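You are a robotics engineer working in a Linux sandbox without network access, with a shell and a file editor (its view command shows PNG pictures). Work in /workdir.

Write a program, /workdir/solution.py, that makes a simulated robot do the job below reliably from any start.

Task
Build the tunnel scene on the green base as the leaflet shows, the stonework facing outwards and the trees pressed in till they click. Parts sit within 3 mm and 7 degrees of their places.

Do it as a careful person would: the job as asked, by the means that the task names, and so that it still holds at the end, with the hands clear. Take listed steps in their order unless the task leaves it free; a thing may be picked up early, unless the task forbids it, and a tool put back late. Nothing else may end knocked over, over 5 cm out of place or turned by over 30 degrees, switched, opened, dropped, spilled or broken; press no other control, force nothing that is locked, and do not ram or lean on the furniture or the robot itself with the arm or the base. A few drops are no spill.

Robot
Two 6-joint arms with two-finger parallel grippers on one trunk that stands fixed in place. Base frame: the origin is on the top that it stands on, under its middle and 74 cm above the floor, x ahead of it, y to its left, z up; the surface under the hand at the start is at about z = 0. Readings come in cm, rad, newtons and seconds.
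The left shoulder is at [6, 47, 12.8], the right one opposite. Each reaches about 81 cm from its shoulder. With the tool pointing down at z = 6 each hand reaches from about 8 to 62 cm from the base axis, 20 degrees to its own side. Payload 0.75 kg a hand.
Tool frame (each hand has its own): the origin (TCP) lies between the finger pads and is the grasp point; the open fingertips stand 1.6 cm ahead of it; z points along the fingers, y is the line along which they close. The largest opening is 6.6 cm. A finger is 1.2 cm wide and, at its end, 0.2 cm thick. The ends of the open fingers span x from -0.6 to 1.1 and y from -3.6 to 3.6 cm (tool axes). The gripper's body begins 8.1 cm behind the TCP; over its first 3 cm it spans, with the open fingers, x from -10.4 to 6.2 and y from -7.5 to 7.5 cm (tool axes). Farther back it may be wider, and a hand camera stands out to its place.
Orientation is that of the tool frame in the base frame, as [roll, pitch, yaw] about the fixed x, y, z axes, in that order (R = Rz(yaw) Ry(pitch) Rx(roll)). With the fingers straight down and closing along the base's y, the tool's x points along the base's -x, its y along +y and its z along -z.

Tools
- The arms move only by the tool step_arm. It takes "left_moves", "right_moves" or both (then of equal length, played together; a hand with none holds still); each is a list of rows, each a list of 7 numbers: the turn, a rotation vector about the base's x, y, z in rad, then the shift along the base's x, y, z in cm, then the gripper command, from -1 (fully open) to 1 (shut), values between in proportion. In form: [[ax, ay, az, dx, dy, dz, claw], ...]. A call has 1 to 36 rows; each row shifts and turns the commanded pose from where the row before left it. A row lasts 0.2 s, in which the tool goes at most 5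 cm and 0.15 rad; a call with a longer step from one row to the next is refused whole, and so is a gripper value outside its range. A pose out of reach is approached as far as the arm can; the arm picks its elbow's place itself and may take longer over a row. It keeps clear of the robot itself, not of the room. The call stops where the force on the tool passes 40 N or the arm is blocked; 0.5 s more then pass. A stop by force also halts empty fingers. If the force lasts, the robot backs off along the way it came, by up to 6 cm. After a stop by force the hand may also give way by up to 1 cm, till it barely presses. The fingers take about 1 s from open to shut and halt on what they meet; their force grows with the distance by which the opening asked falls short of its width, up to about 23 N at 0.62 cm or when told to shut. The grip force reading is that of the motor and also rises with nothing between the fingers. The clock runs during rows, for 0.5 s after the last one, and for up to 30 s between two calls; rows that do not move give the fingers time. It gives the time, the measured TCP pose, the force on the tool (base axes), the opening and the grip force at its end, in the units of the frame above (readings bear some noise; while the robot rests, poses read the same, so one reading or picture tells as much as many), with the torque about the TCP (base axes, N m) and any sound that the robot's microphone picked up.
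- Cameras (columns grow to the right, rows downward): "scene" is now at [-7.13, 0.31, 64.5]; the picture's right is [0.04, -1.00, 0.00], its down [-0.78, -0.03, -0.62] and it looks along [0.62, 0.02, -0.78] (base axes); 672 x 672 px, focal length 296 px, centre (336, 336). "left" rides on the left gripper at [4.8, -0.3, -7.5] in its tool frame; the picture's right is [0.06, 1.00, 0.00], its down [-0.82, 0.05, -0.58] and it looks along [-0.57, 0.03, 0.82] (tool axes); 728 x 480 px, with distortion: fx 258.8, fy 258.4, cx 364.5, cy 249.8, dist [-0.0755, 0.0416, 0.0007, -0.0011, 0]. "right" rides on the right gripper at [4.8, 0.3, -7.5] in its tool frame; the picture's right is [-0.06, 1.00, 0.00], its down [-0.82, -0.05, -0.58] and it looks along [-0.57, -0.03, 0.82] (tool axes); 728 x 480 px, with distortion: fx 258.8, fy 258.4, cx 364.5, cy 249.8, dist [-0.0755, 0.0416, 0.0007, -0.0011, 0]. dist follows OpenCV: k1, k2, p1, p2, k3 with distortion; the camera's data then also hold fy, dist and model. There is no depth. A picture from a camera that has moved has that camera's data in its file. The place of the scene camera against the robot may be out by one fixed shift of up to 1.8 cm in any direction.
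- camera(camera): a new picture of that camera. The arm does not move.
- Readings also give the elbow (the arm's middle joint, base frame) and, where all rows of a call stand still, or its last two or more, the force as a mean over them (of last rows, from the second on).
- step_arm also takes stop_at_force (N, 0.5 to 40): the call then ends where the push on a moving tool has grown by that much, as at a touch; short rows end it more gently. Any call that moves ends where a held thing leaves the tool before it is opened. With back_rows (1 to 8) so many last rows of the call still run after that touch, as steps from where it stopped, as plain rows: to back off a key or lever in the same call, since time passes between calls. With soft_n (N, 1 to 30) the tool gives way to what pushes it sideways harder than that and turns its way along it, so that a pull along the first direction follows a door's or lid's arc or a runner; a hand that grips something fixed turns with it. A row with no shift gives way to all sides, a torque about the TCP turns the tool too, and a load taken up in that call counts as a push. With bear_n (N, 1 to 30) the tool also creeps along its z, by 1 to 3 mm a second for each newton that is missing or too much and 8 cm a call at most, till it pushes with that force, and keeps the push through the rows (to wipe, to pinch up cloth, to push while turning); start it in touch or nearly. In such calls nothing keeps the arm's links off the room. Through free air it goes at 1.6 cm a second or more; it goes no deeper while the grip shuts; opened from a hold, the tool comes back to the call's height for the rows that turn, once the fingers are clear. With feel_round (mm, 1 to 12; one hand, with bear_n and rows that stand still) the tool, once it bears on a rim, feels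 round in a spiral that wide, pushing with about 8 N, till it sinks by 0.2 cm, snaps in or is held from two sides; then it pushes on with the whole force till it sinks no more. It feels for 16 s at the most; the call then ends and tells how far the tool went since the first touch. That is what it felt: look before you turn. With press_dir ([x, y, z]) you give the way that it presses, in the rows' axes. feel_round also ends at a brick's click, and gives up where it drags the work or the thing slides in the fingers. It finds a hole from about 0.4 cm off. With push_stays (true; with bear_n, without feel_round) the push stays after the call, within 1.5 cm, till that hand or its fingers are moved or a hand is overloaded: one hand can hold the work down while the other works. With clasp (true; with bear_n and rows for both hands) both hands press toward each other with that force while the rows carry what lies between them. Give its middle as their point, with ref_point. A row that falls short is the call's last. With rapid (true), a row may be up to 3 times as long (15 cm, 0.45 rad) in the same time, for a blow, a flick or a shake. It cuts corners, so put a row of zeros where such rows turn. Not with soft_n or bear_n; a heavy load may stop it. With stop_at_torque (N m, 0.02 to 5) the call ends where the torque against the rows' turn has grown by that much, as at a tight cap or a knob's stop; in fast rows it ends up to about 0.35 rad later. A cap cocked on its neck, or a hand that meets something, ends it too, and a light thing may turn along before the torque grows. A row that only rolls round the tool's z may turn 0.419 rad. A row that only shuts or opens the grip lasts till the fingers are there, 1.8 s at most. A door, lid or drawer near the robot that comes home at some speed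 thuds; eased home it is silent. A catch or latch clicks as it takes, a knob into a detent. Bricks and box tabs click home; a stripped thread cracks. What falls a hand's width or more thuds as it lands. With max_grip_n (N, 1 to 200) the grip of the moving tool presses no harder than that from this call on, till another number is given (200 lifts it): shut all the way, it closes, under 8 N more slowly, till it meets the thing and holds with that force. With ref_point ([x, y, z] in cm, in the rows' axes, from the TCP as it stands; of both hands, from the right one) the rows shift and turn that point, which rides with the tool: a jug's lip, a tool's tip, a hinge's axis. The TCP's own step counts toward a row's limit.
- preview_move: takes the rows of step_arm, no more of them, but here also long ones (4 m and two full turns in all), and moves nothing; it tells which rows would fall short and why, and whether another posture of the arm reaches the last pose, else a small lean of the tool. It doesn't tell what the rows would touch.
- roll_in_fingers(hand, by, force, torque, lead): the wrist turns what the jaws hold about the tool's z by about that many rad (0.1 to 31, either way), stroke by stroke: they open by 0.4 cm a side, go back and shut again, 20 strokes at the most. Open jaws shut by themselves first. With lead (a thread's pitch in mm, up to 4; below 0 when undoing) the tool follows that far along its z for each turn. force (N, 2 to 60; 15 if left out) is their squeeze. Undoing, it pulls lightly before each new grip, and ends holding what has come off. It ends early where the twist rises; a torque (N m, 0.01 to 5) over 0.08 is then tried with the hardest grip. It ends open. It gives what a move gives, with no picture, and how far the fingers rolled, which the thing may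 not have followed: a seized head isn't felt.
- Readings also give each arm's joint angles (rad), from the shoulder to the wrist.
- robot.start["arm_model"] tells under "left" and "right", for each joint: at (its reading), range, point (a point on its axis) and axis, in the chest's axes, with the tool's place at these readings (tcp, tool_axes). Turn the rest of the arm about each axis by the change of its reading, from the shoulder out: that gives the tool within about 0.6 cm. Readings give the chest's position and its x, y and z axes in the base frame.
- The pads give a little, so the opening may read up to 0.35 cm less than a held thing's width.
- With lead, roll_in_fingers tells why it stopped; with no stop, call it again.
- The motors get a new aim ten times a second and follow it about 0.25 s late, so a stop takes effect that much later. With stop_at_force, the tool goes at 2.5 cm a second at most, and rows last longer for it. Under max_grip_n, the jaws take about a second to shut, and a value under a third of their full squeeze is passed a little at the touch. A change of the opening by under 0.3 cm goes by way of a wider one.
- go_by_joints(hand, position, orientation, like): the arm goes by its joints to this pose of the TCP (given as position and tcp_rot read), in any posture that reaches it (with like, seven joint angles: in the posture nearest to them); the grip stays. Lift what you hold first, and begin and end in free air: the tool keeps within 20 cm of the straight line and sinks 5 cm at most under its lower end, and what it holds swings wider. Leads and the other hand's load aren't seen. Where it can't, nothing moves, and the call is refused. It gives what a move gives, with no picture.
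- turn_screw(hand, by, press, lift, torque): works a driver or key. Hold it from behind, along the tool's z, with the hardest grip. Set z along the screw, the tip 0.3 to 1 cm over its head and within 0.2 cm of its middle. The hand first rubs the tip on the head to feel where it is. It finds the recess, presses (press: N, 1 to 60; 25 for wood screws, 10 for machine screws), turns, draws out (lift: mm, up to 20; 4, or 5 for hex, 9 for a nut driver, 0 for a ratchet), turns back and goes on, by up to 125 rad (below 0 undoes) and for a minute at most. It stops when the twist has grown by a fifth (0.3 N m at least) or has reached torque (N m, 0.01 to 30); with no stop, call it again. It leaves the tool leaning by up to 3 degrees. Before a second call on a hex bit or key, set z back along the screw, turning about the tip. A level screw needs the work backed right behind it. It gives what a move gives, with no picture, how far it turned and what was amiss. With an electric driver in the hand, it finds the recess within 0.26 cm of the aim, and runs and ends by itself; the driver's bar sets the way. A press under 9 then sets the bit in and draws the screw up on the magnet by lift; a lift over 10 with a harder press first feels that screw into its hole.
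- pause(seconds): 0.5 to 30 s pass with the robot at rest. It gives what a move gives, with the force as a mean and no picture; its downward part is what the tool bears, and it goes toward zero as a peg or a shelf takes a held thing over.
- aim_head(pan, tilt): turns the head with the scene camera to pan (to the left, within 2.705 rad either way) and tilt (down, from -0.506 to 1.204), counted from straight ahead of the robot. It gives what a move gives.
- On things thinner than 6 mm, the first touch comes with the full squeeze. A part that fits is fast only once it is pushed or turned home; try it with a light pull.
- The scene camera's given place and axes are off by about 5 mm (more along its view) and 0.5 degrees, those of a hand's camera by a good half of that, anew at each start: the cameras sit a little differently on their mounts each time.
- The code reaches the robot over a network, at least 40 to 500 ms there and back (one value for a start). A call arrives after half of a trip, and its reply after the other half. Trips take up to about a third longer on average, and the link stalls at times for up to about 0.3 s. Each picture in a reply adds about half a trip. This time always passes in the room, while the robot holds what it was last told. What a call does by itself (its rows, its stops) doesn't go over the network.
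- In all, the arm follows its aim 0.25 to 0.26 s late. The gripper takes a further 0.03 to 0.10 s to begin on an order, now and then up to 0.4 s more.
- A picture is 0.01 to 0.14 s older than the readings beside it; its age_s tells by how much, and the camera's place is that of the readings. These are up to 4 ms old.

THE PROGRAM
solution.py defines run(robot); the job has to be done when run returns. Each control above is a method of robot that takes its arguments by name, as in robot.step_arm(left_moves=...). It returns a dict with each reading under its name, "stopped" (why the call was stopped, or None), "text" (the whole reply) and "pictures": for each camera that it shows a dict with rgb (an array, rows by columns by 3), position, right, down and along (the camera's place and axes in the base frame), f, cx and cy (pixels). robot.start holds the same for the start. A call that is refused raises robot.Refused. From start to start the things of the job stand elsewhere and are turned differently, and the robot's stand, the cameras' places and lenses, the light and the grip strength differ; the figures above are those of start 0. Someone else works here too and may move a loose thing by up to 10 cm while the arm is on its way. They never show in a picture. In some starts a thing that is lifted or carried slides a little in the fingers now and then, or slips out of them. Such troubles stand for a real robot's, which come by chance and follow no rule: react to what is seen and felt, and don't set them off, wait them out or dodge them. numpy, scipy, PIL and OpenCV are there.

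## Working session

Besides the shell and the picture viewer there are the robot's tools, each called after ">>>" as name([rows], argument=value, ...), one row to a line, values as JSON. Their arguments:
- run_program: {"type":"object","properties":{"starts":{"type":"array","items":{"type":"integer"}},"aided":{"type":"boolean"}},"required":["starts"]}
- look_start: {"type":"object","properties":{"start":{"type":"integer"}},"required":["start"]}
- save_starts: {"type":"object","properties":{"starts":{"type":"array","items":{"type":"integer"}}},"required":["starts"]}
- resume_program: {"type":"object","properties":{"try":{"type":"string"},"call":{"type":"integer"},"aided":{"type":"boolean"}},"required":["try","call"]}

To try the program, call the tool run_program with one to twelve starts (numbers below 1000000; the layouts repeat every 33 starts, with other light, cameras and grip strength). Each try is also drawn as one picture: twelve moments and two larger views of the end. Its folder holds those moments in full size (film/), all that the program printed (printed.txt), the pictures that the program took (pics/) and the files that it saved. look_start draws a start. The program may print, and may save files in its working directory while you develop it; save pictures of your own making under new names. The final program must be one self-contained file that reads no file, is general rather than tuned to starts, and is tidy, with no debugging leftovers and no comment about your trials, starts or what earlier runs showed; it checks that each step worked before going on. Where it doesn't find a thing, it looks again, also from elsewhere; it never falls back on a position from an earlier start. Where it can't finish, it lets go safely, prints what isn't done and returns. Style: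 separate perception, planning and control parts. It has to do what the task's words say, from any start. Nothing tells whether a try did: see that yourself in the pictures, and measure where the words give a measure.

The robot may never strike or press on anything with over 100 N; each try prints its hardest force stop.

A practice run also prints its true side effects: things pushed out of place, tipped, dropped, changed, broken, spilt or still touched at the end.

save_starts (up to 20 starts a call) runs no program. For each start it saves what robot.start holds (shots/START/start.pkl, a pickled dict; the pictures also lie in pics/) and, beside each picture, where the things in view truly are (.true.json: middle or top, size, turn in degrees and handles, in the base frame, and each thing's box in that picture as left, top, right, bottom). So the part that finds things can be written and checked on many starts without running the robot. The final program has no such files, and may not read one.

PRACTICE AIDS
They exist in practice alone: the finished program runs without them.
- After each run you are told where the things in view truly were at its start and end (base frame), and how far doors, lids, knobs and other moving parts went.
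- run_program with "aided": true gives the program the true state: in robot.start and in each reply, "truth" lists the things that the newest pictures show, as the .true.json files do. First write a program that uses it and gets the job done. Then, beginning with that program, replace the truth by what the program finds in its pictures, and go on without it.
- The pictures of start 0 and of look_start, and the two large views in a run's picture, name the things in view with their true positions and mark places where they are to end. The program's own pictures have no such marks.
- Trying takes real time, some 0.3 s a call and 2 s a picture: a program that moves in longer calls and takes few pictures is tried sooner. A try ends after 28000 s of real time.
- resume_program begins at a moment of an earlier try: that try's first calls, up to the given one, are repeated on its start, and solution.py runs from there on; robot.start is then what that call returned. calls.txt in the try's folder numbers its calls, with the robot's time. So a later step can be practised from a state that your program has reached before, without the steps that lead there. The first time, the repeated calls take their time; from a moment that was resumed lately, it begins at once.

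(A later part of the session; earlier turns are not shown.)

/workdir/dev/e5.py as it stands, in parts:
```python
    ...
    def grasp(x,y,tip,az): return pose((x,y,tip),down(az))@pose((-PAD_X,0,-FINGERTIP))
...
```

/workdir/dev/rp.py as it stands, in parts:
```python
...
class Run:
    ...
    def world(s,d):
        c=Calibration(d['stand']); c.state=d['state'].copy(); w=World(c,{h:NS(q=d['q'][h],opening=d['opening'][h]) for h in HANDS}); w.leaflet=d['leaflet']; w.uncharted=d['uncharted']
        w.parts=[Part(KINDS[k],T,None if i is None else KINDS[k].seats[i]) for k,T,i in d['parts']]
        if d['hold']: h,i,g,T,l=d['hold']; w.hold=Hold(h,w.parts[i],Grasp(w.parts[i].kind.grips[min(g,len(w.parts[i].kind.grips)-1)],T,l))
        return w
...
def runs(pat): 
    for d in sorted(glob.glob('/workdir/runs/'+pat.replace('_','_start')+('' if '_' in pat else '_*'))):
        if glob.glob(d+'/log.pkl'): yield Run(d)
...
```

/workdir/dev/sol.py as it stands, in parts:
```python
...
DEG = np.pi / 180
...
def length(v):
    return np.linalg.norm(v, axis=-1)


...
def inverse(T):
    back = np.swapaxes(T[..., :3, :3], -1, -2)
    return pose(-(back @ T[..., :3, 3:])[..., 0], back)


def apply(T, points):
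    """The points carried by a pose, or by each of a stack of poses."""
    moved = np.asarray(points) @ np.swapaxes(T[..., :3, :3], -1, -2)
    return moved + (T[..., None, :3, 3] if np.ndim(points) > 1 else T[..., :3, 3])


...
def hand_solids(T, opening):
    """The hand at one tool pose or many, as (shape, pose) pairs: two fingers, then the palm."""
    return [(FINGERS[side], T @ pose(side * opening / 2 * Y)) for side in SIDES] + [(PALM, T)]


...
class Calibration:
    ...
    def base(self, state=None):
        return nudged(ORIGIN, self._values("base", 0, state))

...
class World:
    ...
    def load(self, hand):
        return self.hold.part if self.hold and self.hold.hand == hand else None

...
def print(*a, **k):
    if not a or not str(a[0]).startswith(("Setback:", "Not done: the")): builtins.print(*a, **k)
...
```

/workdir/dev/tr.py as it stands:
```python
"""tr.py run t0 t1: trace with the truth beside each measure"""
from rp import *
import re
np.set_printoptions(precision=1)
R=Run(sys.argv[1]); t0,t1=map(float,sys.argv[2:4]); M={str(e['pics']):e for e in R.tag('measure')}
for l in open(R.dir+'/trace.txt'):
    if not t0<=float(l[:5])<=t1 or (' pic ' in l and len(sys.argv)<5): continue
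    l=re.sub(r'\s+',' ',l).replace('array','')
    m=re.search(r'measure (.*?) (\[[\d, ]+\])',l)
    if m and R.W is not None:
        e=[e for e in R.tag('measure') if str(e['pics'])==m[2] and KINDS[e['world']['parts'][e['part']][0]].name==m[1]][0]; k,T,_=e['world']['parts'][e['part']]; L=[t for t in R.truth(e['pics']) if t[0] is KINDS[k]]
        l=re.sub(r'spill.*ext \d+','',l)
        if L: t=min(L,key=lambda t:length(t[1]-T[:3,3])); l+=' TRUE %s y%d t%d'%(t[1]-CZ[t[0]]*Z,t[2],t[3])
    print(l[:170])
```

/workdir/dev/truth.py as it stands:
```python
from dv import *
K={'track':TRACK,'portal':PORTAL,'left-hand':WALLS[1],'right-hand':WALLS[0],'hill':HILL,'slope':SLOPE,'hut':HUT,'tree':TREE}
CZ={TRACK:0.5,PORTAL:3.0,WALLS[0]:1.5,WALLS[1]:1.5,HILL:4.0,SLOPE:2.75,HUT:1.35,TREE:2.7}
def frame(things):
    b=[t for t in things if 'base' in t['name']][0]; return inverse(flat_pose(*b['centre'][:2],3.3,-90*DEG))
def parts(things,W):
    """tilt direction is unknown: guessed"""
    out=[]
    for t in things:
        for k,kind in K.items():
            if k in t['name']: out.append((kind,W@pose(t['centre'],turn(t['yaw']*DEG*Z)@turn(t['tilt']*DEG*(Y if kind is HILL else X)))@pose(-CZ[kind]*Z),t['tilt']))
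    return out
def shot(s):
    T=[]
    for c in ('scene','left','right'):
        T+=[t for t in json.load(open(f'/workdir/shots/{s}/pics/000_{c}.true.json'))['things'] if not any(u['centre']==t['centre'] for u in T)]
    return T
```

```bash
cd /workdir/dev && python3 -c "
import json
for t in json.load(open('/workdir/shots/0/pics/000_scene.true.json'))['things']: print(t['name'],t.get('size'))" | sort -u | head -20; cat > an7.py <<'EOF'
"""an7.py run kind: part foot (x,y,z in 0.1mm, base axes) and fingertip height over the ground after each call near the seat"""
from rp import *
for R in runs(sys.argv[1]):
    w=None; line=[]
    for e in R.log:
        if e['tag']=='measure':
            w2=R.world(e['world'])
            if w2.hold and e['result']: w=w2; w.hold.grasp.pose=inverse(e['result']['pose'])@w.tool(w.hold.hand)
            elif line and e['result'] and w:
                d=min([e['result']['pose'][:3,3]-(w2.calibration.base()@s)[:3,3] for s in k.seats],key=length); line.append('=> %d,%d,%d'%tuple(np.round(100*d))); w=None
        if e['tag']=='trim' and line: line=line[-1:]
        if e['tag']=='plan':
            if line: print(R.name[4:],h[0],'t%.0f'%e['t'],'floor %.2f tilt %.0f:'%(floor,tilt),' '.join(line))
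            line=[]; w=None
        if e['tag']=='follow' and w and w.hold and e['hand']==w.hold.hand and sys.argv[2] in w.hold.part.kind.name:
            h=e['hand']; k=w.hold.part.kind
            for q,mark in ((e['start'],'s'),(e['end'],'')):
                if mark and (not line or abs(q-last).max()<.003): continue
                tool=w.calibration.tool(h,q); T=tool@inverse(w.hold.grasp.pose); last=q
                d=min([T[:3,3]-(w.calibration.base()@s)[:3,3] for s in k.seats],key=length)
                if length(d)<k.depth+.8:
                    line.append(mark+'%d,%d,%d|'%tuple(np.round(100*d))); floor=d[2]-min(apply(P,s.corners)[:,2].min() for s,P in hand_solids(tool,4.9)[:2]); tilt=np.arccos(-tool[2,2])/DEG
EOF
./py an7.py 017 track
```

```text
double track [14.5, 5.0, 1.0]
grassy slope [5.8, 5.6, 7.1]
hollow hill [5.8, 9.6, 9.6]
lineside hut [3.2, 2.4, 2.7]
model tree [2.6, 2.6, 7.0]
painted left-hand wall [5.6, 0.6, 4.6]
painted portal [9.3, 0.6, 7.6]
painted right-hand wall [5.6, 0.6, 4.6]
scenic base [30.2, 22.0, 2.2]
132 l t260 floor 0.07 tilt 1: 8,6,93| -3,-10,25| 2,-2,2| -1,-7,15| s22,-4,17| => -1,-1,2
132 r t333 floor 0.07 tilt 1: -3,2,86| 7,-5,13| -5,-3,2| -6,-5,4| s-3,-9,10| => -2,-4,0
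133 r t267 floor 0.04 tilt 8: -9,7,61| -2,5,5| -3,6,2| 0,3,-1| s4,10,6| => 5,3,-9
133 r t432 floor 0.24 tilt 30: -7,10,68| -12,15,29| -17,16,30| -5,5,32| -4,4,32| -7,5,31| -3,4,30| -7,4,31|
133 r t488 floor 0.29 tilt 30: -10,4,71| -12,3,37| -17,7,35| -1,4,34| 2,8,36| 1,4,34| 0,-2,32| -1,-2,33|
133 r t560 floor 0.29 tilt 30: -10,10,81| 4,4,39| -8,6,33| -11,1,31| -15,-3,31| -17,-4,30| -19,-1,31| -24,-1,32|
133 r t693 floor 0.23 tilt 2: -17,2,91| -21,1,47| -20,1,46| -12,2,46| -7,2,44|
133 r t756 floor 0.30 tilt 6: -11,9,77| -7,8,27| -7,8,24| 5,9,23| -1,8,23|
133 r t808 floor 0.27 tilt 7: -7,-2,73| -17,15,28| -17,18,23| -16,17,23| -11,11,26| -8,6,25| -11,9,25| -4,2,27|
133 r t903 floor 0.27 tilt 8: -18,8,82| -8,5,25| -11,9,23| -11,10,23| -7,6,24| -8,8,22| -11,11,23| -10,10,23| -34,23,46| -43,34,26| -45,37,24| -36,46,33| s-45,51,34|
133 l t998 floor -0.01 tilt 17: 14,2,87| 1,-9,15| 13,2,4| 14,2,4| 17,2,6| s5,3,5| => 17,1,-3
137 l t238 floor 0.06 tilt 7: 14,5,81| -6,-6,10| 1,1,5| 7,0,2| s14,7,6| => 7,2,-7
137 r t331 floor 0.15 tilt 15: -9,7,85| -2,0,21| -5,-1,19| -5,1,20| -4,-1,20| -5,-2,14| -4,-3,15| 1,-2,16| 4,-9,24| s-5,-6,20| => 0,2,-9
139 l t260 floor 0.19 tilt 1: 14,9,73| 3,2,23| 7,7,19| 0,5,19| 1,4,19| 3,8,15| 6,6,13| 4,6,14| 5,8,13| s5,38,20| => 6,22,6
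139 r t334 floor 0.31 tilt 38: -7,3,81| -14,-7,30| -21,-4,34| -11,3,32| 0,10,35| -6,13,33| 0,10,31| -1,12,32|
139 r t394 floor 0.31 tilt 38: -17,3,84| -22,-12,32| -24,-8,36| 4,8,31| 3,17,30| 1,10,30| -2,14,30| -1,16,29|
139 r t447 floor 0.24 tilt 39: -14,-5,70| -20,-8,27| -24,-7,32| 1,10,23| 1,15,23| -2,13,24| 1,15,24| -3,18,24|
139 r t488 floor 0.28 tilt 38: -8,10,59| -19,13,34| -18,11,31| -7,15,30| -9,20,31| -8,19,32| -4,18,30| -7,19,31|
139 r t569 floor 0.33 tilt 39: -14,2,75| -26,-7,33| -27,-4,37| -6,8,35| -5,23,33| -9,26,32| -9,29,32| -9,28,33| -21,38,84| -34,45,38| -41,47,35| -45,51,33| -45,59,39|
139 r t636 floor 0.04 tilt 1: -14,13,80| -4,4,20| 3,-1,9| 3,-9,4| s-25,-16,7| => 2,-4,0
142 r t224 floor 0.27 tilt 23: -3,4,48| -8,11,27| -7,8,28| -2,9,28| -3,8,28| -2,6,26| 8,3,23| 11,5,23|
142 r t272 floor 0.31 tilt 24: -5,6,97| 9,1,33| -3,13,28| 9,7,27| 8,6,27| 4,4,27| 5,5,27| 6,3,26|
142 r t332 floor 0.27 tilt 23: -4,10,93| 5,1,32| -2,4,32| 6,-4,32| -2,3,32| -9,13,26| 12,3,27| 14,3,28|
142 r t490 floor -0.27 tilt 23: -12,5,56| -8,1,-13| -2,-4,-12| -2,-4,-3| s2,-4,-2| => -3,-4,-8
142 r t636 floor 0.11 tilt 1: -9,11,81| 0,-1,7| -2,3,4| 0,5,3| s-14,14,11| => -4,4,-6
144 l t269 floor 0.11 tilt 1: 16,14,83| 3,-7,8| 3,-6,7| 7,-5,7| s14,-9,10| => 7,-4,-2
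144 r t344 floor 0.17 tilt 9: -4,9,68| 2,1,13| -10,10,7| -13,10,8| -13,8,9| s17,80,17| => -13,17,4
145 l t289 floor 0.33 tilt 22: 9,15,81| 6,-4,30| 8,-3,36| -6,-8,33| -10,-11,32| -4,-10,32| -17,4,30| -5,4,30|
145 l t343 floor 0.30 tilt 21: 7,12,66| 9,5,35| -2,5,29| 0,5,29| 0,6,29| 1,6,27| -6,4,28| -1,4,28|
145 l t484 floor 0.03 tilt 15: 18,4,81| -11,2,11| -6,1,5| -4,-4,6| => -2,-5,-1
145 r t651 floor 0.12 tilt 7: -9,8,73| 2,-1,14| -3,0,15| -1,-1,15| -2,0,14| 4,-3,13| s-4,-6,14| => 5,-2,2
147 l t208 floor 0.04 tilt 1: 12,8,75| 4,2,5| 7,3,7| 15,2,6| s-7,20,12| => 11,2,-7
147 r t276 floor -0.04 tilt 0: -3,2,77| 1,3,5| 2,3,2| 2,4,-6| => 3,-3,-8
154 l t241 floor 0.15 tilt 15: 6,8,65| -2,5,14| 2,4,14| 0,0,13| 2,5,14| 7,5,15| 4,-1,14| 5,4,15|
154 l t349 floor -0.03 tilt 0: 12,3,75| -5,-6,-2| -1,2,-4| -6,-3,0| s-8,6,2| => -5,-3,-3
157 l t237 floor -0.02 tilt 0: 7,3,83| -3,-3,5| 3,1,1| 7,3,0| s14,10,-3| => 7,3,-1
157 r t320 floor 0.09 tilt 1: -6,10,86| 4,5,19| 0,5,15| -1,1,13| -3,3,14| 17,3,5| => 18,2,-7
158 l t228 floor -0.02 tilt 1: 11,11,63| 2,3,-1| 6,5,-3| 3,2,-5| s-9,17,-2| => 4,3,-8
158 r t315 floor 0.11 tilt 1: -3,13,65| 4,1,10| 0,0,11| 4,1,10| -1,4,9| s7,62,12| => 0,4,2
163 l t241 floor 0.06 tilt 1: 17,4,83| 5,-3,6| 5,-2,7| 6,-4,6| s5,-21,11| => 4,-4,0
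163 r t319 floor 0.06 tilt 1: -10,7,86| -1,2,8| -3,4,6| -1,3,2| s3,14,9| => 0,2,-6
```

```bash
cd /workdir/dev && ./py an6.py 017_144 track 320 400; cat ../src/e_parts.py
```

```text
144  321 H [-0.13  0.09  0.08] yaw 0.1 lean -0.4 -0.6 base 0.01 0.02 -0.0 TRUE [0.0 0.1 0.2] y0 t1 base [0.0 0.0] y0
144  328 - [-0.13  0.17  0.04] yaw 0.0 lean -0.1 -1.1 base 0.00 0.02 -0.0 TRUE [0.0 0.2 0.2] y0 t3 base [0.0 0.0] y0
144  334 - [ 0.04  0.22  0.10] yaw 0.1 lean 0.1 -3.5 base 0.00 0.02 -0.0 TRUE [0.0 0.2 0.2] y0 t3 base [0.0 0.0] y0
144  334 - [ 0.03 -0.03 -0.07] yaw 0.1 lean -0.0 0.6 base 0.00 0.02 -0.0 TRUE [0.1 0.0 -0.0] y0 t0 base [0.0 0.0] y0


# ======================================================================================
# Perception: finding and measuring the parts
# ======================================================================================

DIRECTIONS = unit(np.array([v for v in product(range(-2, 3), repeat=3) if 2 in np.abs(v)], float))
ATTITUDES = np.concatenate([turn(yaw * Z) @ Rotation.create_group("O").as_matrix() for yaw in np.arange(4) * np.pi / 8])


@cache
class Skin:
    """Patches that cover a shape's surface, and from which directions the shape itself doesn't hide them."""

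    def __init__(self, shape, samples=20000):
        triangles = np.concatenate([hull.points[hull.simplices] for hull in shape.hulls])
        normals = np.concatenate([hull.equations[:, :3] for hull in shape.hulls])
        materials = np.repeat(shape.materials, [hull.nsimplex for hull in shape.hulls])
        areas = length(np.cross(triangles[:, 1] - triangles[:, 0], triangles[:, 2] - triangles[:, 0])) / 2
        face = RANDOM.choice(len(areas), samples, p=areas / areas.sum())
        points = np.einsum("nk,nkc->nc", RANDOM.dirichlet((1, 1, 1), samples), triangles[face])
        outside = shape.distance(points + 0.01 * normals[face]) > 0
        points, face = points[outside], face[outside]
        size = np.sqrt(areas.sum() * outside.mean() / 150)
        keys = np.column_stack([np.round(points / size), np.round(normals[face] * 0.9), materials[face]])
        keys, patch, counts = np.unique(keys, axis=0, return_inverse=True, return_counts=True)
        sums = np.column_stack([np.bincount(patch, column) for column in np.hstack([points, normals[face]]).T])
        self.points = (sums[:, :3] / counts[:, None]).astype(np.float32)
        self.areas = (sums[:, 3:] * areas.sum() / samples).astype(np.float32)
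        self.materials = keys[:, -1].astype(int)
        self.open = np.array([shape.cast(eye, self.points - eye)[0] > 0.99 for eye in 50 * DIRECTIONS])
        self.open |= DIRECTIONS @ unit(self.areas).T < 0.1


class View:
    """A square cut from a picture around some place.

    For each cell and material, `gain` tells from -1 to 1 how much the colour speaks for that material and
    against the solids that are known to be there.
    """

    def __init__(self, picture, solids, centre, radius, cells=128):
        self.picture, self.solids, self.cells = picture, solids, cells
        along = unit(centre - picture.eye)
        right = unit(np.cross(picture.pose[:3, 1], along))
        self.pose = pose(picture.eye, np.column_stack([right, np.cross(along, right), along]))
        self.pitch = 2 * radius / length(centre - picture.eye) / cells
        span = (np.arange(cells) - (cells - 1) / 2) * self.pitch
        self.rays = grid(span, span, 1.0).reshape(-1, 3) @ self.pose[:3, :3].T
        depth, known = (a.reshape(cells, cells) for a in cast(solids + picture.robot_solids, picture.eye, self.rays))
        pixels = picture.project(picture.eye + self.rays).reshape(cells, cells, 2)
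        tints = picture.tints(picture.sample(pixels))
        likeness = np.array([np.maximum(-3.5 * np.log1p(tint_misfit(tints, material) / 6), -5) for material in TINTS])
        background = np.max([np.where(widened(known == material, 1), likeness[material], -5) for material in TINTS], 0)
        telling = picture.frames(pixels) & (known != MOTLEY) & (known >= 0)
        telling[[0, -1], :] = telling[:, [0, -1]] = False
        self.gain = np.clip((likeness - background) / 2, -1, 1) * telling
        self.depth, self.known = np.where(telling, depth, 0).astype(np.float32), known

    def cell(self, local):
        """Row and column for points in the view's own axes."""
        scale = np.float32(1 / self.pitch) / np.maximum(local[..., 2], 0.1)
        return tuple(np.clip(local[..., k] * scale + self.cells / 2, 0, self.cells - 1).astype(int) for k in (1, 0))

    def score(self, shape, poses):
        """Roughly the gain over a shape's outline, in square cm, for each of many poses."""
        skin, relative = Skin(shape), (inverse(self.pose) @ poses).astype(np.float32)
        local = apply(relative, skin.points)
        cell = self.cell(local)
        toward = unit(inverse(relative)[:, :3, 3] - shape.middle).astype(np.float32)
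        shown = np.maximum(toward @ skin.areas.T, 0) * skin.open[(toward @ DIRECTIONS.T).argmax(1)]
        return (shown * self.gain[(skin.materials, *cell)] * (local[..., 2] < self.depth[cell] + 0.2)).sum(1)

    def density(self, shape, points):
        """How much of the surroundings of each point has the shape's colours."""
        local = apply(inverse(self.pose), points)
        blur = 0.35 * shape.radius / np.median(local[:, 2]) / self.pitch
        colour = cv2.GaussianBlur(np.maximum(self.gain[main_materials(shape)].max(0), 0), (0, 0), blur)
        return colour[self.cell(local)] * (local[:, 2] < self.depth[self.cell(local)])

    def cover(self, shape, T):
        """Gain and area inside a shape's outline, then those of a band around it, in square cm."""
        depth, material = (a.reshape(self.depth.shape) for a in cast([(shape, T)], self.picture.eye, self.rays))
        size = self.pitch * length(apply(T, shape.middle) - self.picture.eye)
        inside = (depth < self.depth + 0.05) & (self.known != material)
        band = widened(material >= 0, 0.7 / size) & ~widened(material >= 0, 0.25 / size) & (self.depth > 0)
        beside = self.gain[main_materials(shape)].max(0)[band] > 0.5
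        return np.array([self.gain[(material[inside], *np.nonzero(inside))].sum(), inside.sum(),
                         beside.sum(), band.sum()]) * size ** 2


def widened(mask, cells):
    return cv2.dilate(mask.astype(np.uint8), np.ones((2 * round(cells) + 1,) * 2, np.uint8)) > 0


@cache
def main_materials(shape):
    areas = np.bincount(Skin(shape).materials, length(Skin(shape).areas))
    return np.flatnonzero(areas > 0.25 * areas.sum())


def pattern_evidence(kind, T, pictures, solids):
    """Above zero where the pictures show a part's patterned face on the side on which the pose has it.

    A pattern makes the brightness vary along the face by more than the grain does, which the hue shows.
    """
    face, through = kind.pattern[0].reshape(-1, 3), kind.pattern[1]
    evidence = 0.0
    for picture in pictures:
        toward = apply(inverse(T), picture.eye) - face.mean(0)
        facing = -unit(through) @ unit(toward)
        points = face if facing > 0 else face + through
        points = points[picture.sees(apply(T, points), solids)]
        if len(points) > 15:
            pixels = np.array([picture.project(apply(T, points + 0.14 * side * X)) for side in SIDES])
            grain, _, roughness = np.median(picture.tints(picture.sample(pixels)).std(0), 0)
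            clarity = np.clip((abs(facing) * picture.focal[0] / length(toward) - 1.5) / 3.5, 0, 1)
            evidence += np.sign(facing) * clarity * np.clip(np.log(roughness / (0.009 + 2 * grain) + 1e-6), -1, 1)
    return evidence


class Sighting:
    """A part's pose as fitted to some views, with the measures of how well it explains them."""

    def __init__(self, kind, views, expected, spread, start=None):
        pictures, solids = [view.picture for view in views], views[0].solids
        fit = Fit(kind.shape, pictures, solids, expected, spread, (7, 5, 4, 3, 2), start)
        self.pose, self.spread, self.agreement, self.extent = fit.pose, fit.spread, fit.agreement, fit.extent
        gain, self.area, beside, band = sum(view.cover(kind.shape, self.pose) for view in views)
        self.support, self.spill = gain / max(self.area, 1), beside / max(band, 1)
        self.pattern = pattern_evidence(kind, self.pose, pictures, solids) if kind.pattern else 1.0
        self.quality = self.agreement + 0.5 * (self.support - self.spill)
        self.present = self.agreement > 0.4 and self.support > 0.25
        self.merit = (gain - beside) * (0.5 + self.agreement) * (1 + 0.2 * np.tanh(self.pattern))


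def climb(shape, views, poses, spread, rounds=9):
    """Improves many poses at once by ever smaller random steps, drops the worse ones and gives the best first."""
    jolt = np.linalg.cholesky(spread).T
    for k in range(rounds):
        steps = RANDOM.normal(size=(len(poses), max(8, 200 // len(poses)), 6)) @ jolt * 0.8 ** k
        steps[:, 0] = 0
        tried = nudged(poses[:, None] @ pose(shape.middle), steps) @ pose(-shape.middle)
        scores = sum(view.score(shape, tried.reshape(-1, 4, 4)) for view in views).reshape(len(poses), -1)
        kept = np.argsort(-scores.max(1))[:max(6, int(0.72 * len(poses)))]
        poses = tried[kept, scores.argmax(1)[kept]]
    return poses


def displacement(kind, A, B):
    """How far the corners of a part lie apart at two poses, at the most."""
    if kind.symmetry > 2:
        return length(apply(A, kind.shape.corners * Z) - apply(B, kind.shape.corners * Z)).max()
    twins = B @ pose(rotation=spin(Z, np.arange(kind.symmetry) * 2 * np.pi / kind.symmetry))
    return length(apply(A, kind.shape.corners) - apply(twins, kind.shape.corners)).max(1).min()


def sits_at(kind, T, seat):
    """Whether a part at some pose is within what the task allows for a seat; it can't truly be lower than that."""
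    off = np.maximum(apply(T, kind.shape.middle) - apply(seat, kind.shape.middle), (-np.inf, -np.inf, 0))
    return length(off) < 0.25 and T[2, 2] > np.cos(4.5 * DEG) and displacement(kind, T, seat) < 0.55


def leans_at(kind, T, seat):
    """Whether a part is a portal that stands in a seat, but has tipped against the side of its slot."""
    tipped = [seat @ pose(-0.6 * Z, spin(X, lean)) @ pose(0.6 * Z) for lean in (-LEAN, LEAN)]
    return (kind is PORTAL and abs(T[:3, 2] @ seat[:3, 1]) > 0.45 * LEAN
            and min(displacement(kind, T, leaning) for leaning in tipped) < 0.65)


def distinct(kind, poses, count):
    """The first so many of the poses that differ clearly from one another."""
    kept = []
    for T in poses:
        if len(kept) < count and all(displacement(kind, T, other) > 0.2 * kind.shape.radius for other in kept):
            kept.append(T)
    return kept


def find_part(kind, views, centre, radius, likely):
    """Searches views from several sides for a part near a place; gives a sighting or None.

    Some likely poses are tried first, then all attitudes.
    """
    shape, loose = kind.shape, spread_of(0.4, 0.1)

    def promising(poses):
        scores = sum(view.score(shape, poses) for view in views)
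        return poses[scores > max(0.7 * scores.max(), len(views))]

    perches = np.array([T for T in likely if length((T[:3, 3] - centre)[:2]) < radius])
    if len(perches):
        sightings = [Sighting(kind, views, T, spread_of(0.1, 0.02)) for T in promising(perches)]
        sightings = [s for s in sightings if s.agreement > 0.45 and s.support > 0.5 and s.pattern > 0.1]
        if sightings:
            return max(sightings, key=lambda s: s.support * s.agreement)
    span = np.arange(-radius, radius + 0.1, 0.7)
    points = np.concatenate([grid(centre[0] + span, centre[1] + span, z).reshape(-1, 3)
                             for z in np.arange(TABLE_TOP + 0.4, 11, 0.7)])
    density = np.sort([view.density(shape, points) for view in views], 0)
    density = (density[-2] + density.mean(0)) / 2
    if density.max() < 0.15:
        return None
    poses = pose(points[density.argmax()], ATTITUDES) @ pose(-shape.middle)
    poses = promising(climb(shape, views, poses, spread_of(0.17 * shape.radius, 0.2), rounds=12))
    if not len(poses):
        return None
    best = max((Sighting(kind, views, T, loose) for T in distinct(kind, poses, 3)), key=lambda s: s.merit)
    flips = best.pose @ pose(shape.middle, turn(np.pi * np.eye(4, 3))) @ pose(-shape.middle)
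    best = max([best] + [Sighting(kind, views, T, loose) for T in promising(flips)], key=lambda s: s.merit)
    plain = best.agreement > 0.48 + 10 / max(best.extent, 1) and best.support > 0.5 and best.spill < 0.25
    possible = clearance([(shape, best.pose[None])], views[0].solids, 0)[0] > -TAB - 0.2
    return best if plain and possible and best.pattern > 0.1 else None


def views_of(shape, T, pictures, solids):
    """Views around a shape's expected place, from those pictures that have it before them."""
    centre = apply(T, shape.middle)
    return [View(picture, solids, centre, 1.15 * shape.radius + 2) for picture in pictures
            if picture.frames(picture.project(centre[None]), border=-60)[0]]


def measure_again(kind, views, expected, pivot, play, upsets, trust=0.03):
    """Measures a part that is likely to be where it is expected, but may have given way.

    `play` is the covariance of its giving way and `upsets` are some larger ways to do so, in the axes of `pivot`.
    Another pose is believed only if its quality is better by `trust`.
    """

    def spread_at(point):
        lever = np.block([[np.eye(3), -skew(point - pivot[:3, 3])], [np.zeros((3, 3)), np.eye(3)]])
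        lever = lever @ np.kron(np.eye(2), pivot[:3, :3])
        return lever @ play @ lever.T

    starts = climb(kind.shape, views, pivot @ upsets @ inverse(pivot) @ expected, spread_at(apply(expected, kind.shape.middle)))
    spread = spread_at(expected[:3, 3])
    firm = Sighting(kind, views, expected, 0.03 * spread + spread_of(0.03, 0.005))
    moved = max((Sighting(kind, views, expected, 4 * spread, start) for start in (expected, *starts[::2])),
                key=lambda s: s.quality)
    return firm if firm.quality > moved.quality - trust else moved


def measure_held(kind, views, expected, tool, grip):
    """A held part may slide down or swing between the pads."""
    pad = tool @ pose((PAD_X, 0, FINGERTIP - grip.beyond))
    slips = [pose(drop * pad[2, :3] * (1, 0, 1), spin(Y, size ** 3))
             for size in np.linspace(-1, 1, 11) for drop in (0, -0.7)]
    play = spread_of((0.25, 0.06, 0.25), (0.04, 0.12, 0.04))
    if grip.flat:
        play, held = spread_of((0.25, 0.015, 0.25), (0.004, 0.12, 0.003)), inverse(pad) @ expected
        across = held[:3, :3] @ grip.axis
        held = pose(rotation=swing(across, np.sign(across[1]) * Y)) @ held
        expected = pad @ shifted(held, -apply(held, grip.point) * Y)
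    return measure_again(kind, views, expected, pad, play, np.array(slips))


def measure_resting(kind, views, expected, seated):
    """A part at rest may have shifted or may lean."""
    leans = pose(-0.6 * Z, spin(X, np.array([-LEAN, 0, LEAN] * 2))) @ pose(0.6 * Z)
    return measure_again(kind, views, expected, expected, spread_of(0.15, 0.05), leans, 0.14 if seated else 0.03)


def strange_spots(picture, solids, kinds):
    """The places, largest first, where a picture shows colours of the given kinds that nothing known explains."""
    view = View(picture, solids, apply(picture.pose, Z), 1.15, cells=400)
    materials = np.concatenate([main_materials(kind.shape) for kind in kinds])
    strange = (view.gain[materials].max(0) > 0.5) & ~widened(view.known == ROBOT, 2)
    strange = cv2.GaussianBlur(strange.astype(np.float32), (0, 0), 1.0) > 0.55
    count, labels = cv2.connectedComponents(strange.astype(np.uint8))
    spots = []
    for label in range(1, count):
        cells = np.flatnonzero(labels == label)
        depth, rays = view.depth.ravel()[cells], view.rays[cells]
        area = ((depth * view.pitch) ** 2 / length(rays)).sum()
        if area > 2.5:
            spots.append((area, picture.eye + (rays * depth[:, None] - unit(rays) * min(0.6 * area ** 0.5, 4)).mean(0)))
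    return [place for _, place in sorted(spots, key=lambda spot: -spot[0])]


def spot_leaflet(picture):
    """The pose of the leaflet, which hides a stretch of the table behind the board."""
    xs = np.arange(-45, 45.1, 0.5)
    points = np.concatenate([grid(xs, np.array([15.4 + 0.84 * up]), TABLE_TOP + up) for up in (2, 4, 6)])
    tints = picture.tints(picture.sample(picture.project(points.reshape(-1, 3)).reshape(3, -1, 2)))
    paper = np.sign(tint_misfit(tints, WOOD) - 14) * picture.sees(points.reshape(-1, 3), []).reshape(3, -1)
    return flat_pose(xs[np.convolve(paper.sum(0), np.ones(89), "same").argmax()], 0)


# ======================================================================================
# Perception: what is known of the table
# ======================================================================================

@dataclass(eq=False)
class Part:
    kind: Kind
    pose: np.ndarray
    seat: np.ndarray = None  # set once it has been seen to sit there


@dataclass(eq=False)
class Grasp:
    grip: Grip
    pose: np.ndarray  # of the tool, in the part's axes
    lead: float  # how far the tool has to back off to be free of the part


@dataclass(eq=False)
class Hold:
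    hand: str
    part: Part
    grasp: Grasp


class World:
    """The robot's belief about itself and the things on the table."""

    def __init__(self, calibration, arms):
        self.calibration, self.arms = calibration, arms
        self.parts, self.hold, self.leaflet = [], None, ORIGIN
        self.uncharted = True  # tall things may stand where none are known
        self.leads = []  # the places at which parts have gone missing
        self.clicked = []  # the seats at which a click has been heard

    def tool(self, hand):
        return self.calibration.tool(hand, self.arms[hand].q)

    def load(self, hand):
        return self.hold.part if self.hold and self.hold.hand == hand else None

    def pose_of(self, part):
        if self.hold and self.hold.part is part:
            return self.tool(self.hold.hand) @ inverse(self.hold.grasp.pose)
        return part.pose if part.seat is None else self.calibration.base() @ part.seat

    def lose(self, part):
        self.leads.append(self.pose_of(part)[:3, 3] * (1, 1, 0))
        self.parts.remove(part)
        if self.hold and self.hold.part is part:
            self.hold = None

    def loose_parts(self, kind=None):
        return [part for part in self.parts if part.seat is None and kind in (None, part.kind)]

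    def missing(self):
        """The kinds of which a part is unaccounted for, those that are easiest to tell first."""
        return [kind for kind in (HILL, SLOPE, HUT, TREE, TRACK, PORTAL, *WALLS)
                if sum(part.kind is kind for part in self.parts) < len(kind.seats)]

    def open_steps(self):
        return [(kind, seat) for kind, seat in STEPS if not any(part.seat is seat for part in self.parts)]

    def ground(self):
        return [(TABLE, ORIGIN), (BOARD, ORIGIN), (BASE, self.calibration.base())]

    def fixtures(self):
        return ([(LEAFLET, self.leaflet), (MAST, self.calibration.trunk())]
                + [(shape, ORIGIN) for shape in (CABLES, *ROOM_WALLS)]
                + [(FOOT, self.calibration.footing(hand)) for hand in HANDS])

    def things(self, but=None):
        return [(part.kind.shape, self.pose_of(part)) for part in self.parts if part is not but]

    def solids(self, but=None):
        return self.ground() + self.fixtures() + self.things(but)

    def arm(self, hand, q=None, opening=None):
        """The solids of an arm as it stands, or at other joint readings."""
        q = self.arms[hand].q if q is None else q
        opening = self.arms[hand].opening if opening is None else opening
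        return arm_solids(self.calibration.footing(hand), q + self.calibration.joint_errors(hand), opening)


class Eyes:
    """Places pictures in the world by the base and the board, and reads the parts from them."""

    MAT_SAMPLES = grid(np.arange(-15.5, 32), np.arange(-17.5, -11.6), MAT_TOP).reshape(-1, 3)
    GRASS_SAMPLES = grid(np.arange(-14.0, 15), np.array([-10.4, -3.0, 3.0, 10.4]), 0.0).reshape(-1, 3)

    def __init__(self, world):
        self.world, self.calibration = world, world.calibration
        self.whites = {name: [] for name in (*HANDS, "scene")}
        self.jaws_seen = dict.fromkeys(HANDS, 0)

    def place(self, picture):
        name, calibration, world = picture.name, self.calibration, self.world
        if name in HANDS:
            calibration.note_posture(picture)
        picture.pose = calibration.camera(picture)
        picture.white = np.median(self.whites[name] or [PLAIN_WHITE], 0)
        if name in HANDS and self.jaws_seen[name] < 3 and world.arms[name].opening > WIDE_OPEN - 0.05:
            fit = calibration.observe(picture, JAWS, lambda state: calibration.tool(name, calibration.postures[name], state),
                                      [], (20, 10, 5, 3, 2), 0.02)
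            self.jaws_seen[name] += fit.trusted
        picture.robot_solids = self._robot_solids(name)
        self._find_base(picture)
        calibration.observe(picture, BOARD, lambda state: ORIGIN, world.things() + [(BASE, calibration.base())], (3, 2), 0.03)
        picture.robot_solids = self._robot_solids(name)
        self._find_white(picture)
        return picture

    def _robot_solids(self, camera):
        return [solid for hand in HANDS for solid in self.world.arm(hand) if hand != camera or solid[0] is not PALM]

    def _find_base(self, picture):
        """Fits the base's edges; if they aren't where they should be, searches for the base first."""
        calibration, things = self.calibration, self.world.things()
        doubt = calibration.doubt(picture, calibration.base, BASE.points[::20])
        start = spot_base(picture, calibration.base(), 10, 10 * DEG, things)[0] if doubt > 8 else None
        reaches = [reach for reach in (14, 8, 5, 3, 2) if reach < 5 * doubt + 3.1]
        fit = calibration.observe(picture, BASE, calibration.base, things, reaches, 0.01, start)
        if not fit.trusted and fit.extent > 150 and doubt < 3:
            start, likeness = spot_base(picture, calibration.base(), 11, 30 * DEG, things)
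            fit = Fit(BASE, [picture], things, start, spread_of((0.3, 0.3, 0.01), (0.001, 0.001, 0.03)), (8, 5, 3, 2))
            if likeness > 0.3 and fit.agreement > 0.55:
                calibration.loosen_base(length(gap(fit.pose, calibration.base()) * np.repeat([1, 12], 3)))
                calibration.observe(picture, BASE, calibration.base, things, (3, 2), 0.01, fit.pose)

    def _find_white(self, picture):
        solids = self.world.solids()
        mat, grass = (points[picture.sees(points, solids)] for points in (self.MAT_SAMPLES, self.GRASS_SAMPLES))
        if len(mat) > 30 and len(grass) > 30:
            mat, grass = (picture.tints(picture.sample(picture.project(points)[None]))[0] for points in (mat, grass))
            offset = np.float32([*np.median(mat, 0)[:2], np.percentile(grass[:, 2], 60) + 0.4])
            self.whites[picture.name].append(picture.white + offset)
            picture.white = np.median(self.whites[picture.name], 0)

    def discover(self, pictures, centre):
        """Adds to the world all missing parts that the pictures show near a place."""
        views = None
        for kind in self.world.missing():
            likely = [*kind.perches, *(self.calibration.base() @ seat for seat in kind.seats)]
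            while kind in self.world.missing() and len(pictures) > 1:
                views = views or [View(picture, self.world.solids(), centre, 14, cells=192) for picture in pictures]
                sighting = find_part(kind, views, centre, 7.5, likely)
                if not sighting:
                    break
                self.world.parts.append(Part(kind, sighting.pose))
                views = None

    def has_vanished(self, part, picture):
        """Whether a picture plainly shows that a part is no longer at its place."""
        shape, T = part.kind.shape, self.world.pose_of(part)
        view = View(picture, self.world.solids(but=part), apply(T, shape.middle), shape.radius + 1, cells=48)
        gain, area = view.cover(shape, T)[:2]
        return area > 4 and gain < 0.1 * area

    def measure(self, part, pictures):
        """A sighting of a known part near its believed pose, or None if the pictures show too little of that place."""
        expected, hold = self.world.pose_of(part), self.world.hold
        views = views_of(part.kind.shape, expected, pictures, self.world.solids(but=part))
        if sum(view.cover(part.kind.shape, expected)[1] for view in views) < 1:
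            return None
        if hold and hold.part is part:
            return measure_held(part.kind, views, expected, self.world.tool(hold.hand), hold.grasp.grip)
        seated = any(sits_at(part.kind, expected, self.calibration.base() @ seat) for seat in part.kind.seats)
        return measure_resting(part.kind, views, expected, seated)
```

```bash
cd /workdir/dev && ./py tr.py 017_142 325 570 | cut -c1-150 | grep -v -E "press|wiggle"; ./py an6.py 017_142 track 325 570
```

```text
 329 measure track [55, 56] agr 0.79 sup 0.92  [-0.01 -0.03 -0. -0.32 -0.13 0.03]  TRUE [-7.3  0.   0. ] y180 t0
 329 SETBACK the track hasn't gone in 
 332 plan track [-7.45 0. ] ('right', 0, 'from', ([ 24.02, -15.88, -1.52]), 'to', ([19.5, -4.5, -2.2]), 'tilt 24', 'call', 163) 
 346 measure track [57, 58] agr 0.82 sup 0.88  [-0.02 0.07 -0.04 -0.08 0.34 -0.03]  TRUE [19.4 -4.5 -0.6] y270 t1
 352 trim 3 [ 0.06 -0.01 -0.04 -0.31 -0.55 0.11] 
 355 lower 2 [-0.11 0.11 0.09] [1.7, 1.1, -0.4] 
 355 measure track [59, 60] agr 0.80 sup 0.87  [ 0.01 0.01 -0.03 -0.07 -0.06 -0.03]  TRUE [19.2 -4.3 -1.7] y270 t0
 360 trim 3 [-0.01 0.06 0.06 0.03 -0.02 0. ] 
 365 measure track [61, 62] agr 0.83 sup 0.86  [-0.01 -0. -0. 0.02 0.05 -0.04]  TRUE [19.4 -4.5 -2.2] y270 t0
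 368 grip right 5.3 5.29 
 369 grip right 6.48 6.4 
 371 measure track [63, 64] agr 0.84 sup 0.92  [-0.01 -0.02 -0. -0.24 -0.17 0.02]  TRUE [19.4 -4.5 -2.2] y270 t0
 381 grip right 6.6 6.49 
 381 plan track [-7.45 0. ] ('right', 0, 'from', ([19.4 , -4.48, -2.23]), 'to', ([-7.45, -0.01, -0.29]), 'tilt 22', 'call', 192) 
 382 grip right 6.48 6.49 
 386 measure track [66] agr 0.88 sup 0.93  [ 0. 0.01 0.03 -0.02 -0.07 0.04]  TRUE [19.4 -4.5 -2.2] y270 t0
 389 trim 2 [ 0.01 -0.05 -0.09 -0.81 0. -0.05] 
 404 trim 7 [ 0.16 0.24 -0.51 -0.28 0.08 -0.12] 
 405 grip right 0 3.49 
 408 grip right 3.89 3.89 
 409 grip right 6.48 6.4 
 411 LOSE track 
 411 SETBACK the fingers didn't close on the track as they should 
 416 grip right 6.6 6.49 
 424 discover [18.44 -6.1 1.18] [68, 69, 67] 
 424 found track [19.16 -4.45 -2.22] [ 0.97 -1.01 -90.66] agr 0.70 sup 0.91 spill 0.00 pat 2.19 ext 599 
 424 plan track [-7.45 0. ] ('right', 1, 'from', ([19.16, -4.45, -2.22]), 'to', ([-7.49, 0.02, -0.29]), 'tilt 22', 'call', 217) 
 427 grip right 6.48 6.49 
 430 measure track [70] agr 0.84 sup 0.93  [-0.01 -0.02 -0.02 -0.19 1.59 0.06]  TRUE [19.1 -4.4 -2.2] y269 t0
 433 trim 2 [ 0.01 0.04 0.02 0.04 0.36 -0.09] 
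 446 trim 7 [-0.06 -0. -0.29 0.5 -0.98 0.02] 
 447 grip right 0 4.88 
 460 measure track [71, 72] agr 0.72 sup 0.91  [ 0.04 -0.01 0.07 -0.26 -0.05 -0.03]  TRUE [-7.5 -0.1  2.1] y180 t2
 462 trim 1 [ 0.02 0.02 -0.23 0.11 -0.09 0.02] 
 466 lower 2 [ 0.13 -0.07 -0.27] [-3.3, -5.8, -1.7] 
 466 measure track [73, 74] agr 0.75 sup 0.93  [-0.01 -0. -0.07 -0.48 -0.09 0.06]  TRUE [-7.4  0.   0.2] y180 t2
 468 trim 1 [ 0.04 -0.01 0.19 0.39 -0.1 -0.09] 
 472 measure track [75, 76] agr 0.75 sup 0.92  [-0. 0.03 0.02 0.15 -0.04 -0.08]  TRUE [-7.5  0.  -0.3] y180 t0
 475 grip right 5.28 5.28 
 477 grip right 6.48 6.48 
 479 measure track [77, 78] agr 0.82 sup 0.97  [-0. 0.01 -0.05 -1.14 0.09 -0.18]  TRUE [-7.5  0.  -0.3] y180 t0
 490 grip right 6.6 6.48 
 490 plan track [7.45 0. ] ('left', 0, 'from', ([ 0.94, -22.7 , -2.42]), 'to', ([-30., -14., -1.]), 'tilt 0', 'call', 256) 
 492 grip left 4.05 4.1 
 496 measure tree [80] agr 0.82 sup 0.87  [ 0.05 -0.04 -0.08 -0.5 -0.52 -2.16]  TRUE [  1.  -22.7  -2.5] y-4 t0
 501 trim 3 [ 0.04 0.06 -0.01 0.26 -0.24 0.17] 
 505 trim 1 [ 0.04 -0.04 -0.02 -0.05 -0.31 0.02] 
 506 grip left 0 2.46 
 518 measure tree [81, 82] agr 0.82 sup 0.69  [ 0.03 0. -0.01 0.14 -0.3 -0. ]  TRUE [-30.1 -14.    1.4] y-13 t1
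 525 trim 4 [ 0.06 -0.02 0.18 0.27 -0.08 0.08] 
 528 lower 2 [-0. -0.04 -0.14] [0.6, -0.2, -1.6] 
 528 measure tree [83, 84] agr 0.83 sup 0.67  [-0.01 -0.01 0.01 -0.12 0.08 0. ]  TRUE [-29.9 -13.8   0.1] y-12 t1
 530 trim 1 [-0.04 0.01 0.07 0.2 -0.07 -0.07] 
 537 measure tree [85, 86] agr 0.84 sup 0.68  [-0.03 -0.03 0.04 -0.82 0.91 0.01]  TRUE [-30.  -14.1  -1. ] y-12 t2
 540 grip left 2.86 2.86 
 541 grip left 4.05 4.06 
 544 measure tree [87, 88] agr 0.83 sup 0.78  [-0.02 -0.02 0. 1.04 -0.75 -0.15]  TRUE [-30.1 -14.1  -1. ] y-12 t0
 549 grip left 6.6 6.56 
 554 plan track [7.45 0. ] None 
 554 LOSE track 
 554 SETBACK no way is found to bring a track to its seat 
 564 discover [ 0.2 -18.12 1.58] [91, 92, 90] 
 564 found track [ -0.01 -15.89 -1.48] [ 0.06 -0.02 -0.03] agr 0.68 sup 0.77 spill 0.09 pat 1.55 ext 674 
 564 plan track [7.45 0. ] ('right', 0, 'from', ([ -0.01, -15.89, -1.48]), 'to', ([ 7.41, 0.02, -0.29]), 'tilt 0', 'call', 299) 
142  329 H [ 0.12  0.01  0.27] yaw 0.1 lean -0.7 0.1 base 0.01 0.02 0.0 TRUE [0.1 0.0 0.3] y180 t0 base [0.0 0.0] y0
142  466 H [ 0.05 -0.03  0.40] yaw -0.1 lean -0.3 0.7 base -0.02 0.02 0.0 TRUE [0.1 0.0 0.5] y180 t2 base [-0.1 0.0] y0
142  472 H [-0.02 -0.03 -0.07] yaw 0.1 lean -0.0 -0.3 base -0.02 0.02 0.0 TRUE [0.0 0.0 -0.0] y180 t0 base [-0.1 0.0] y0
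142  479 - [-0.03 -0.04 -0.08] yaw 0.0 lean 0.0 0.9 base -0.02 0.02 0.0 TRUE [0.0 0.0 -0.0] y180 t0 base [-0.1 0.0] y0
```

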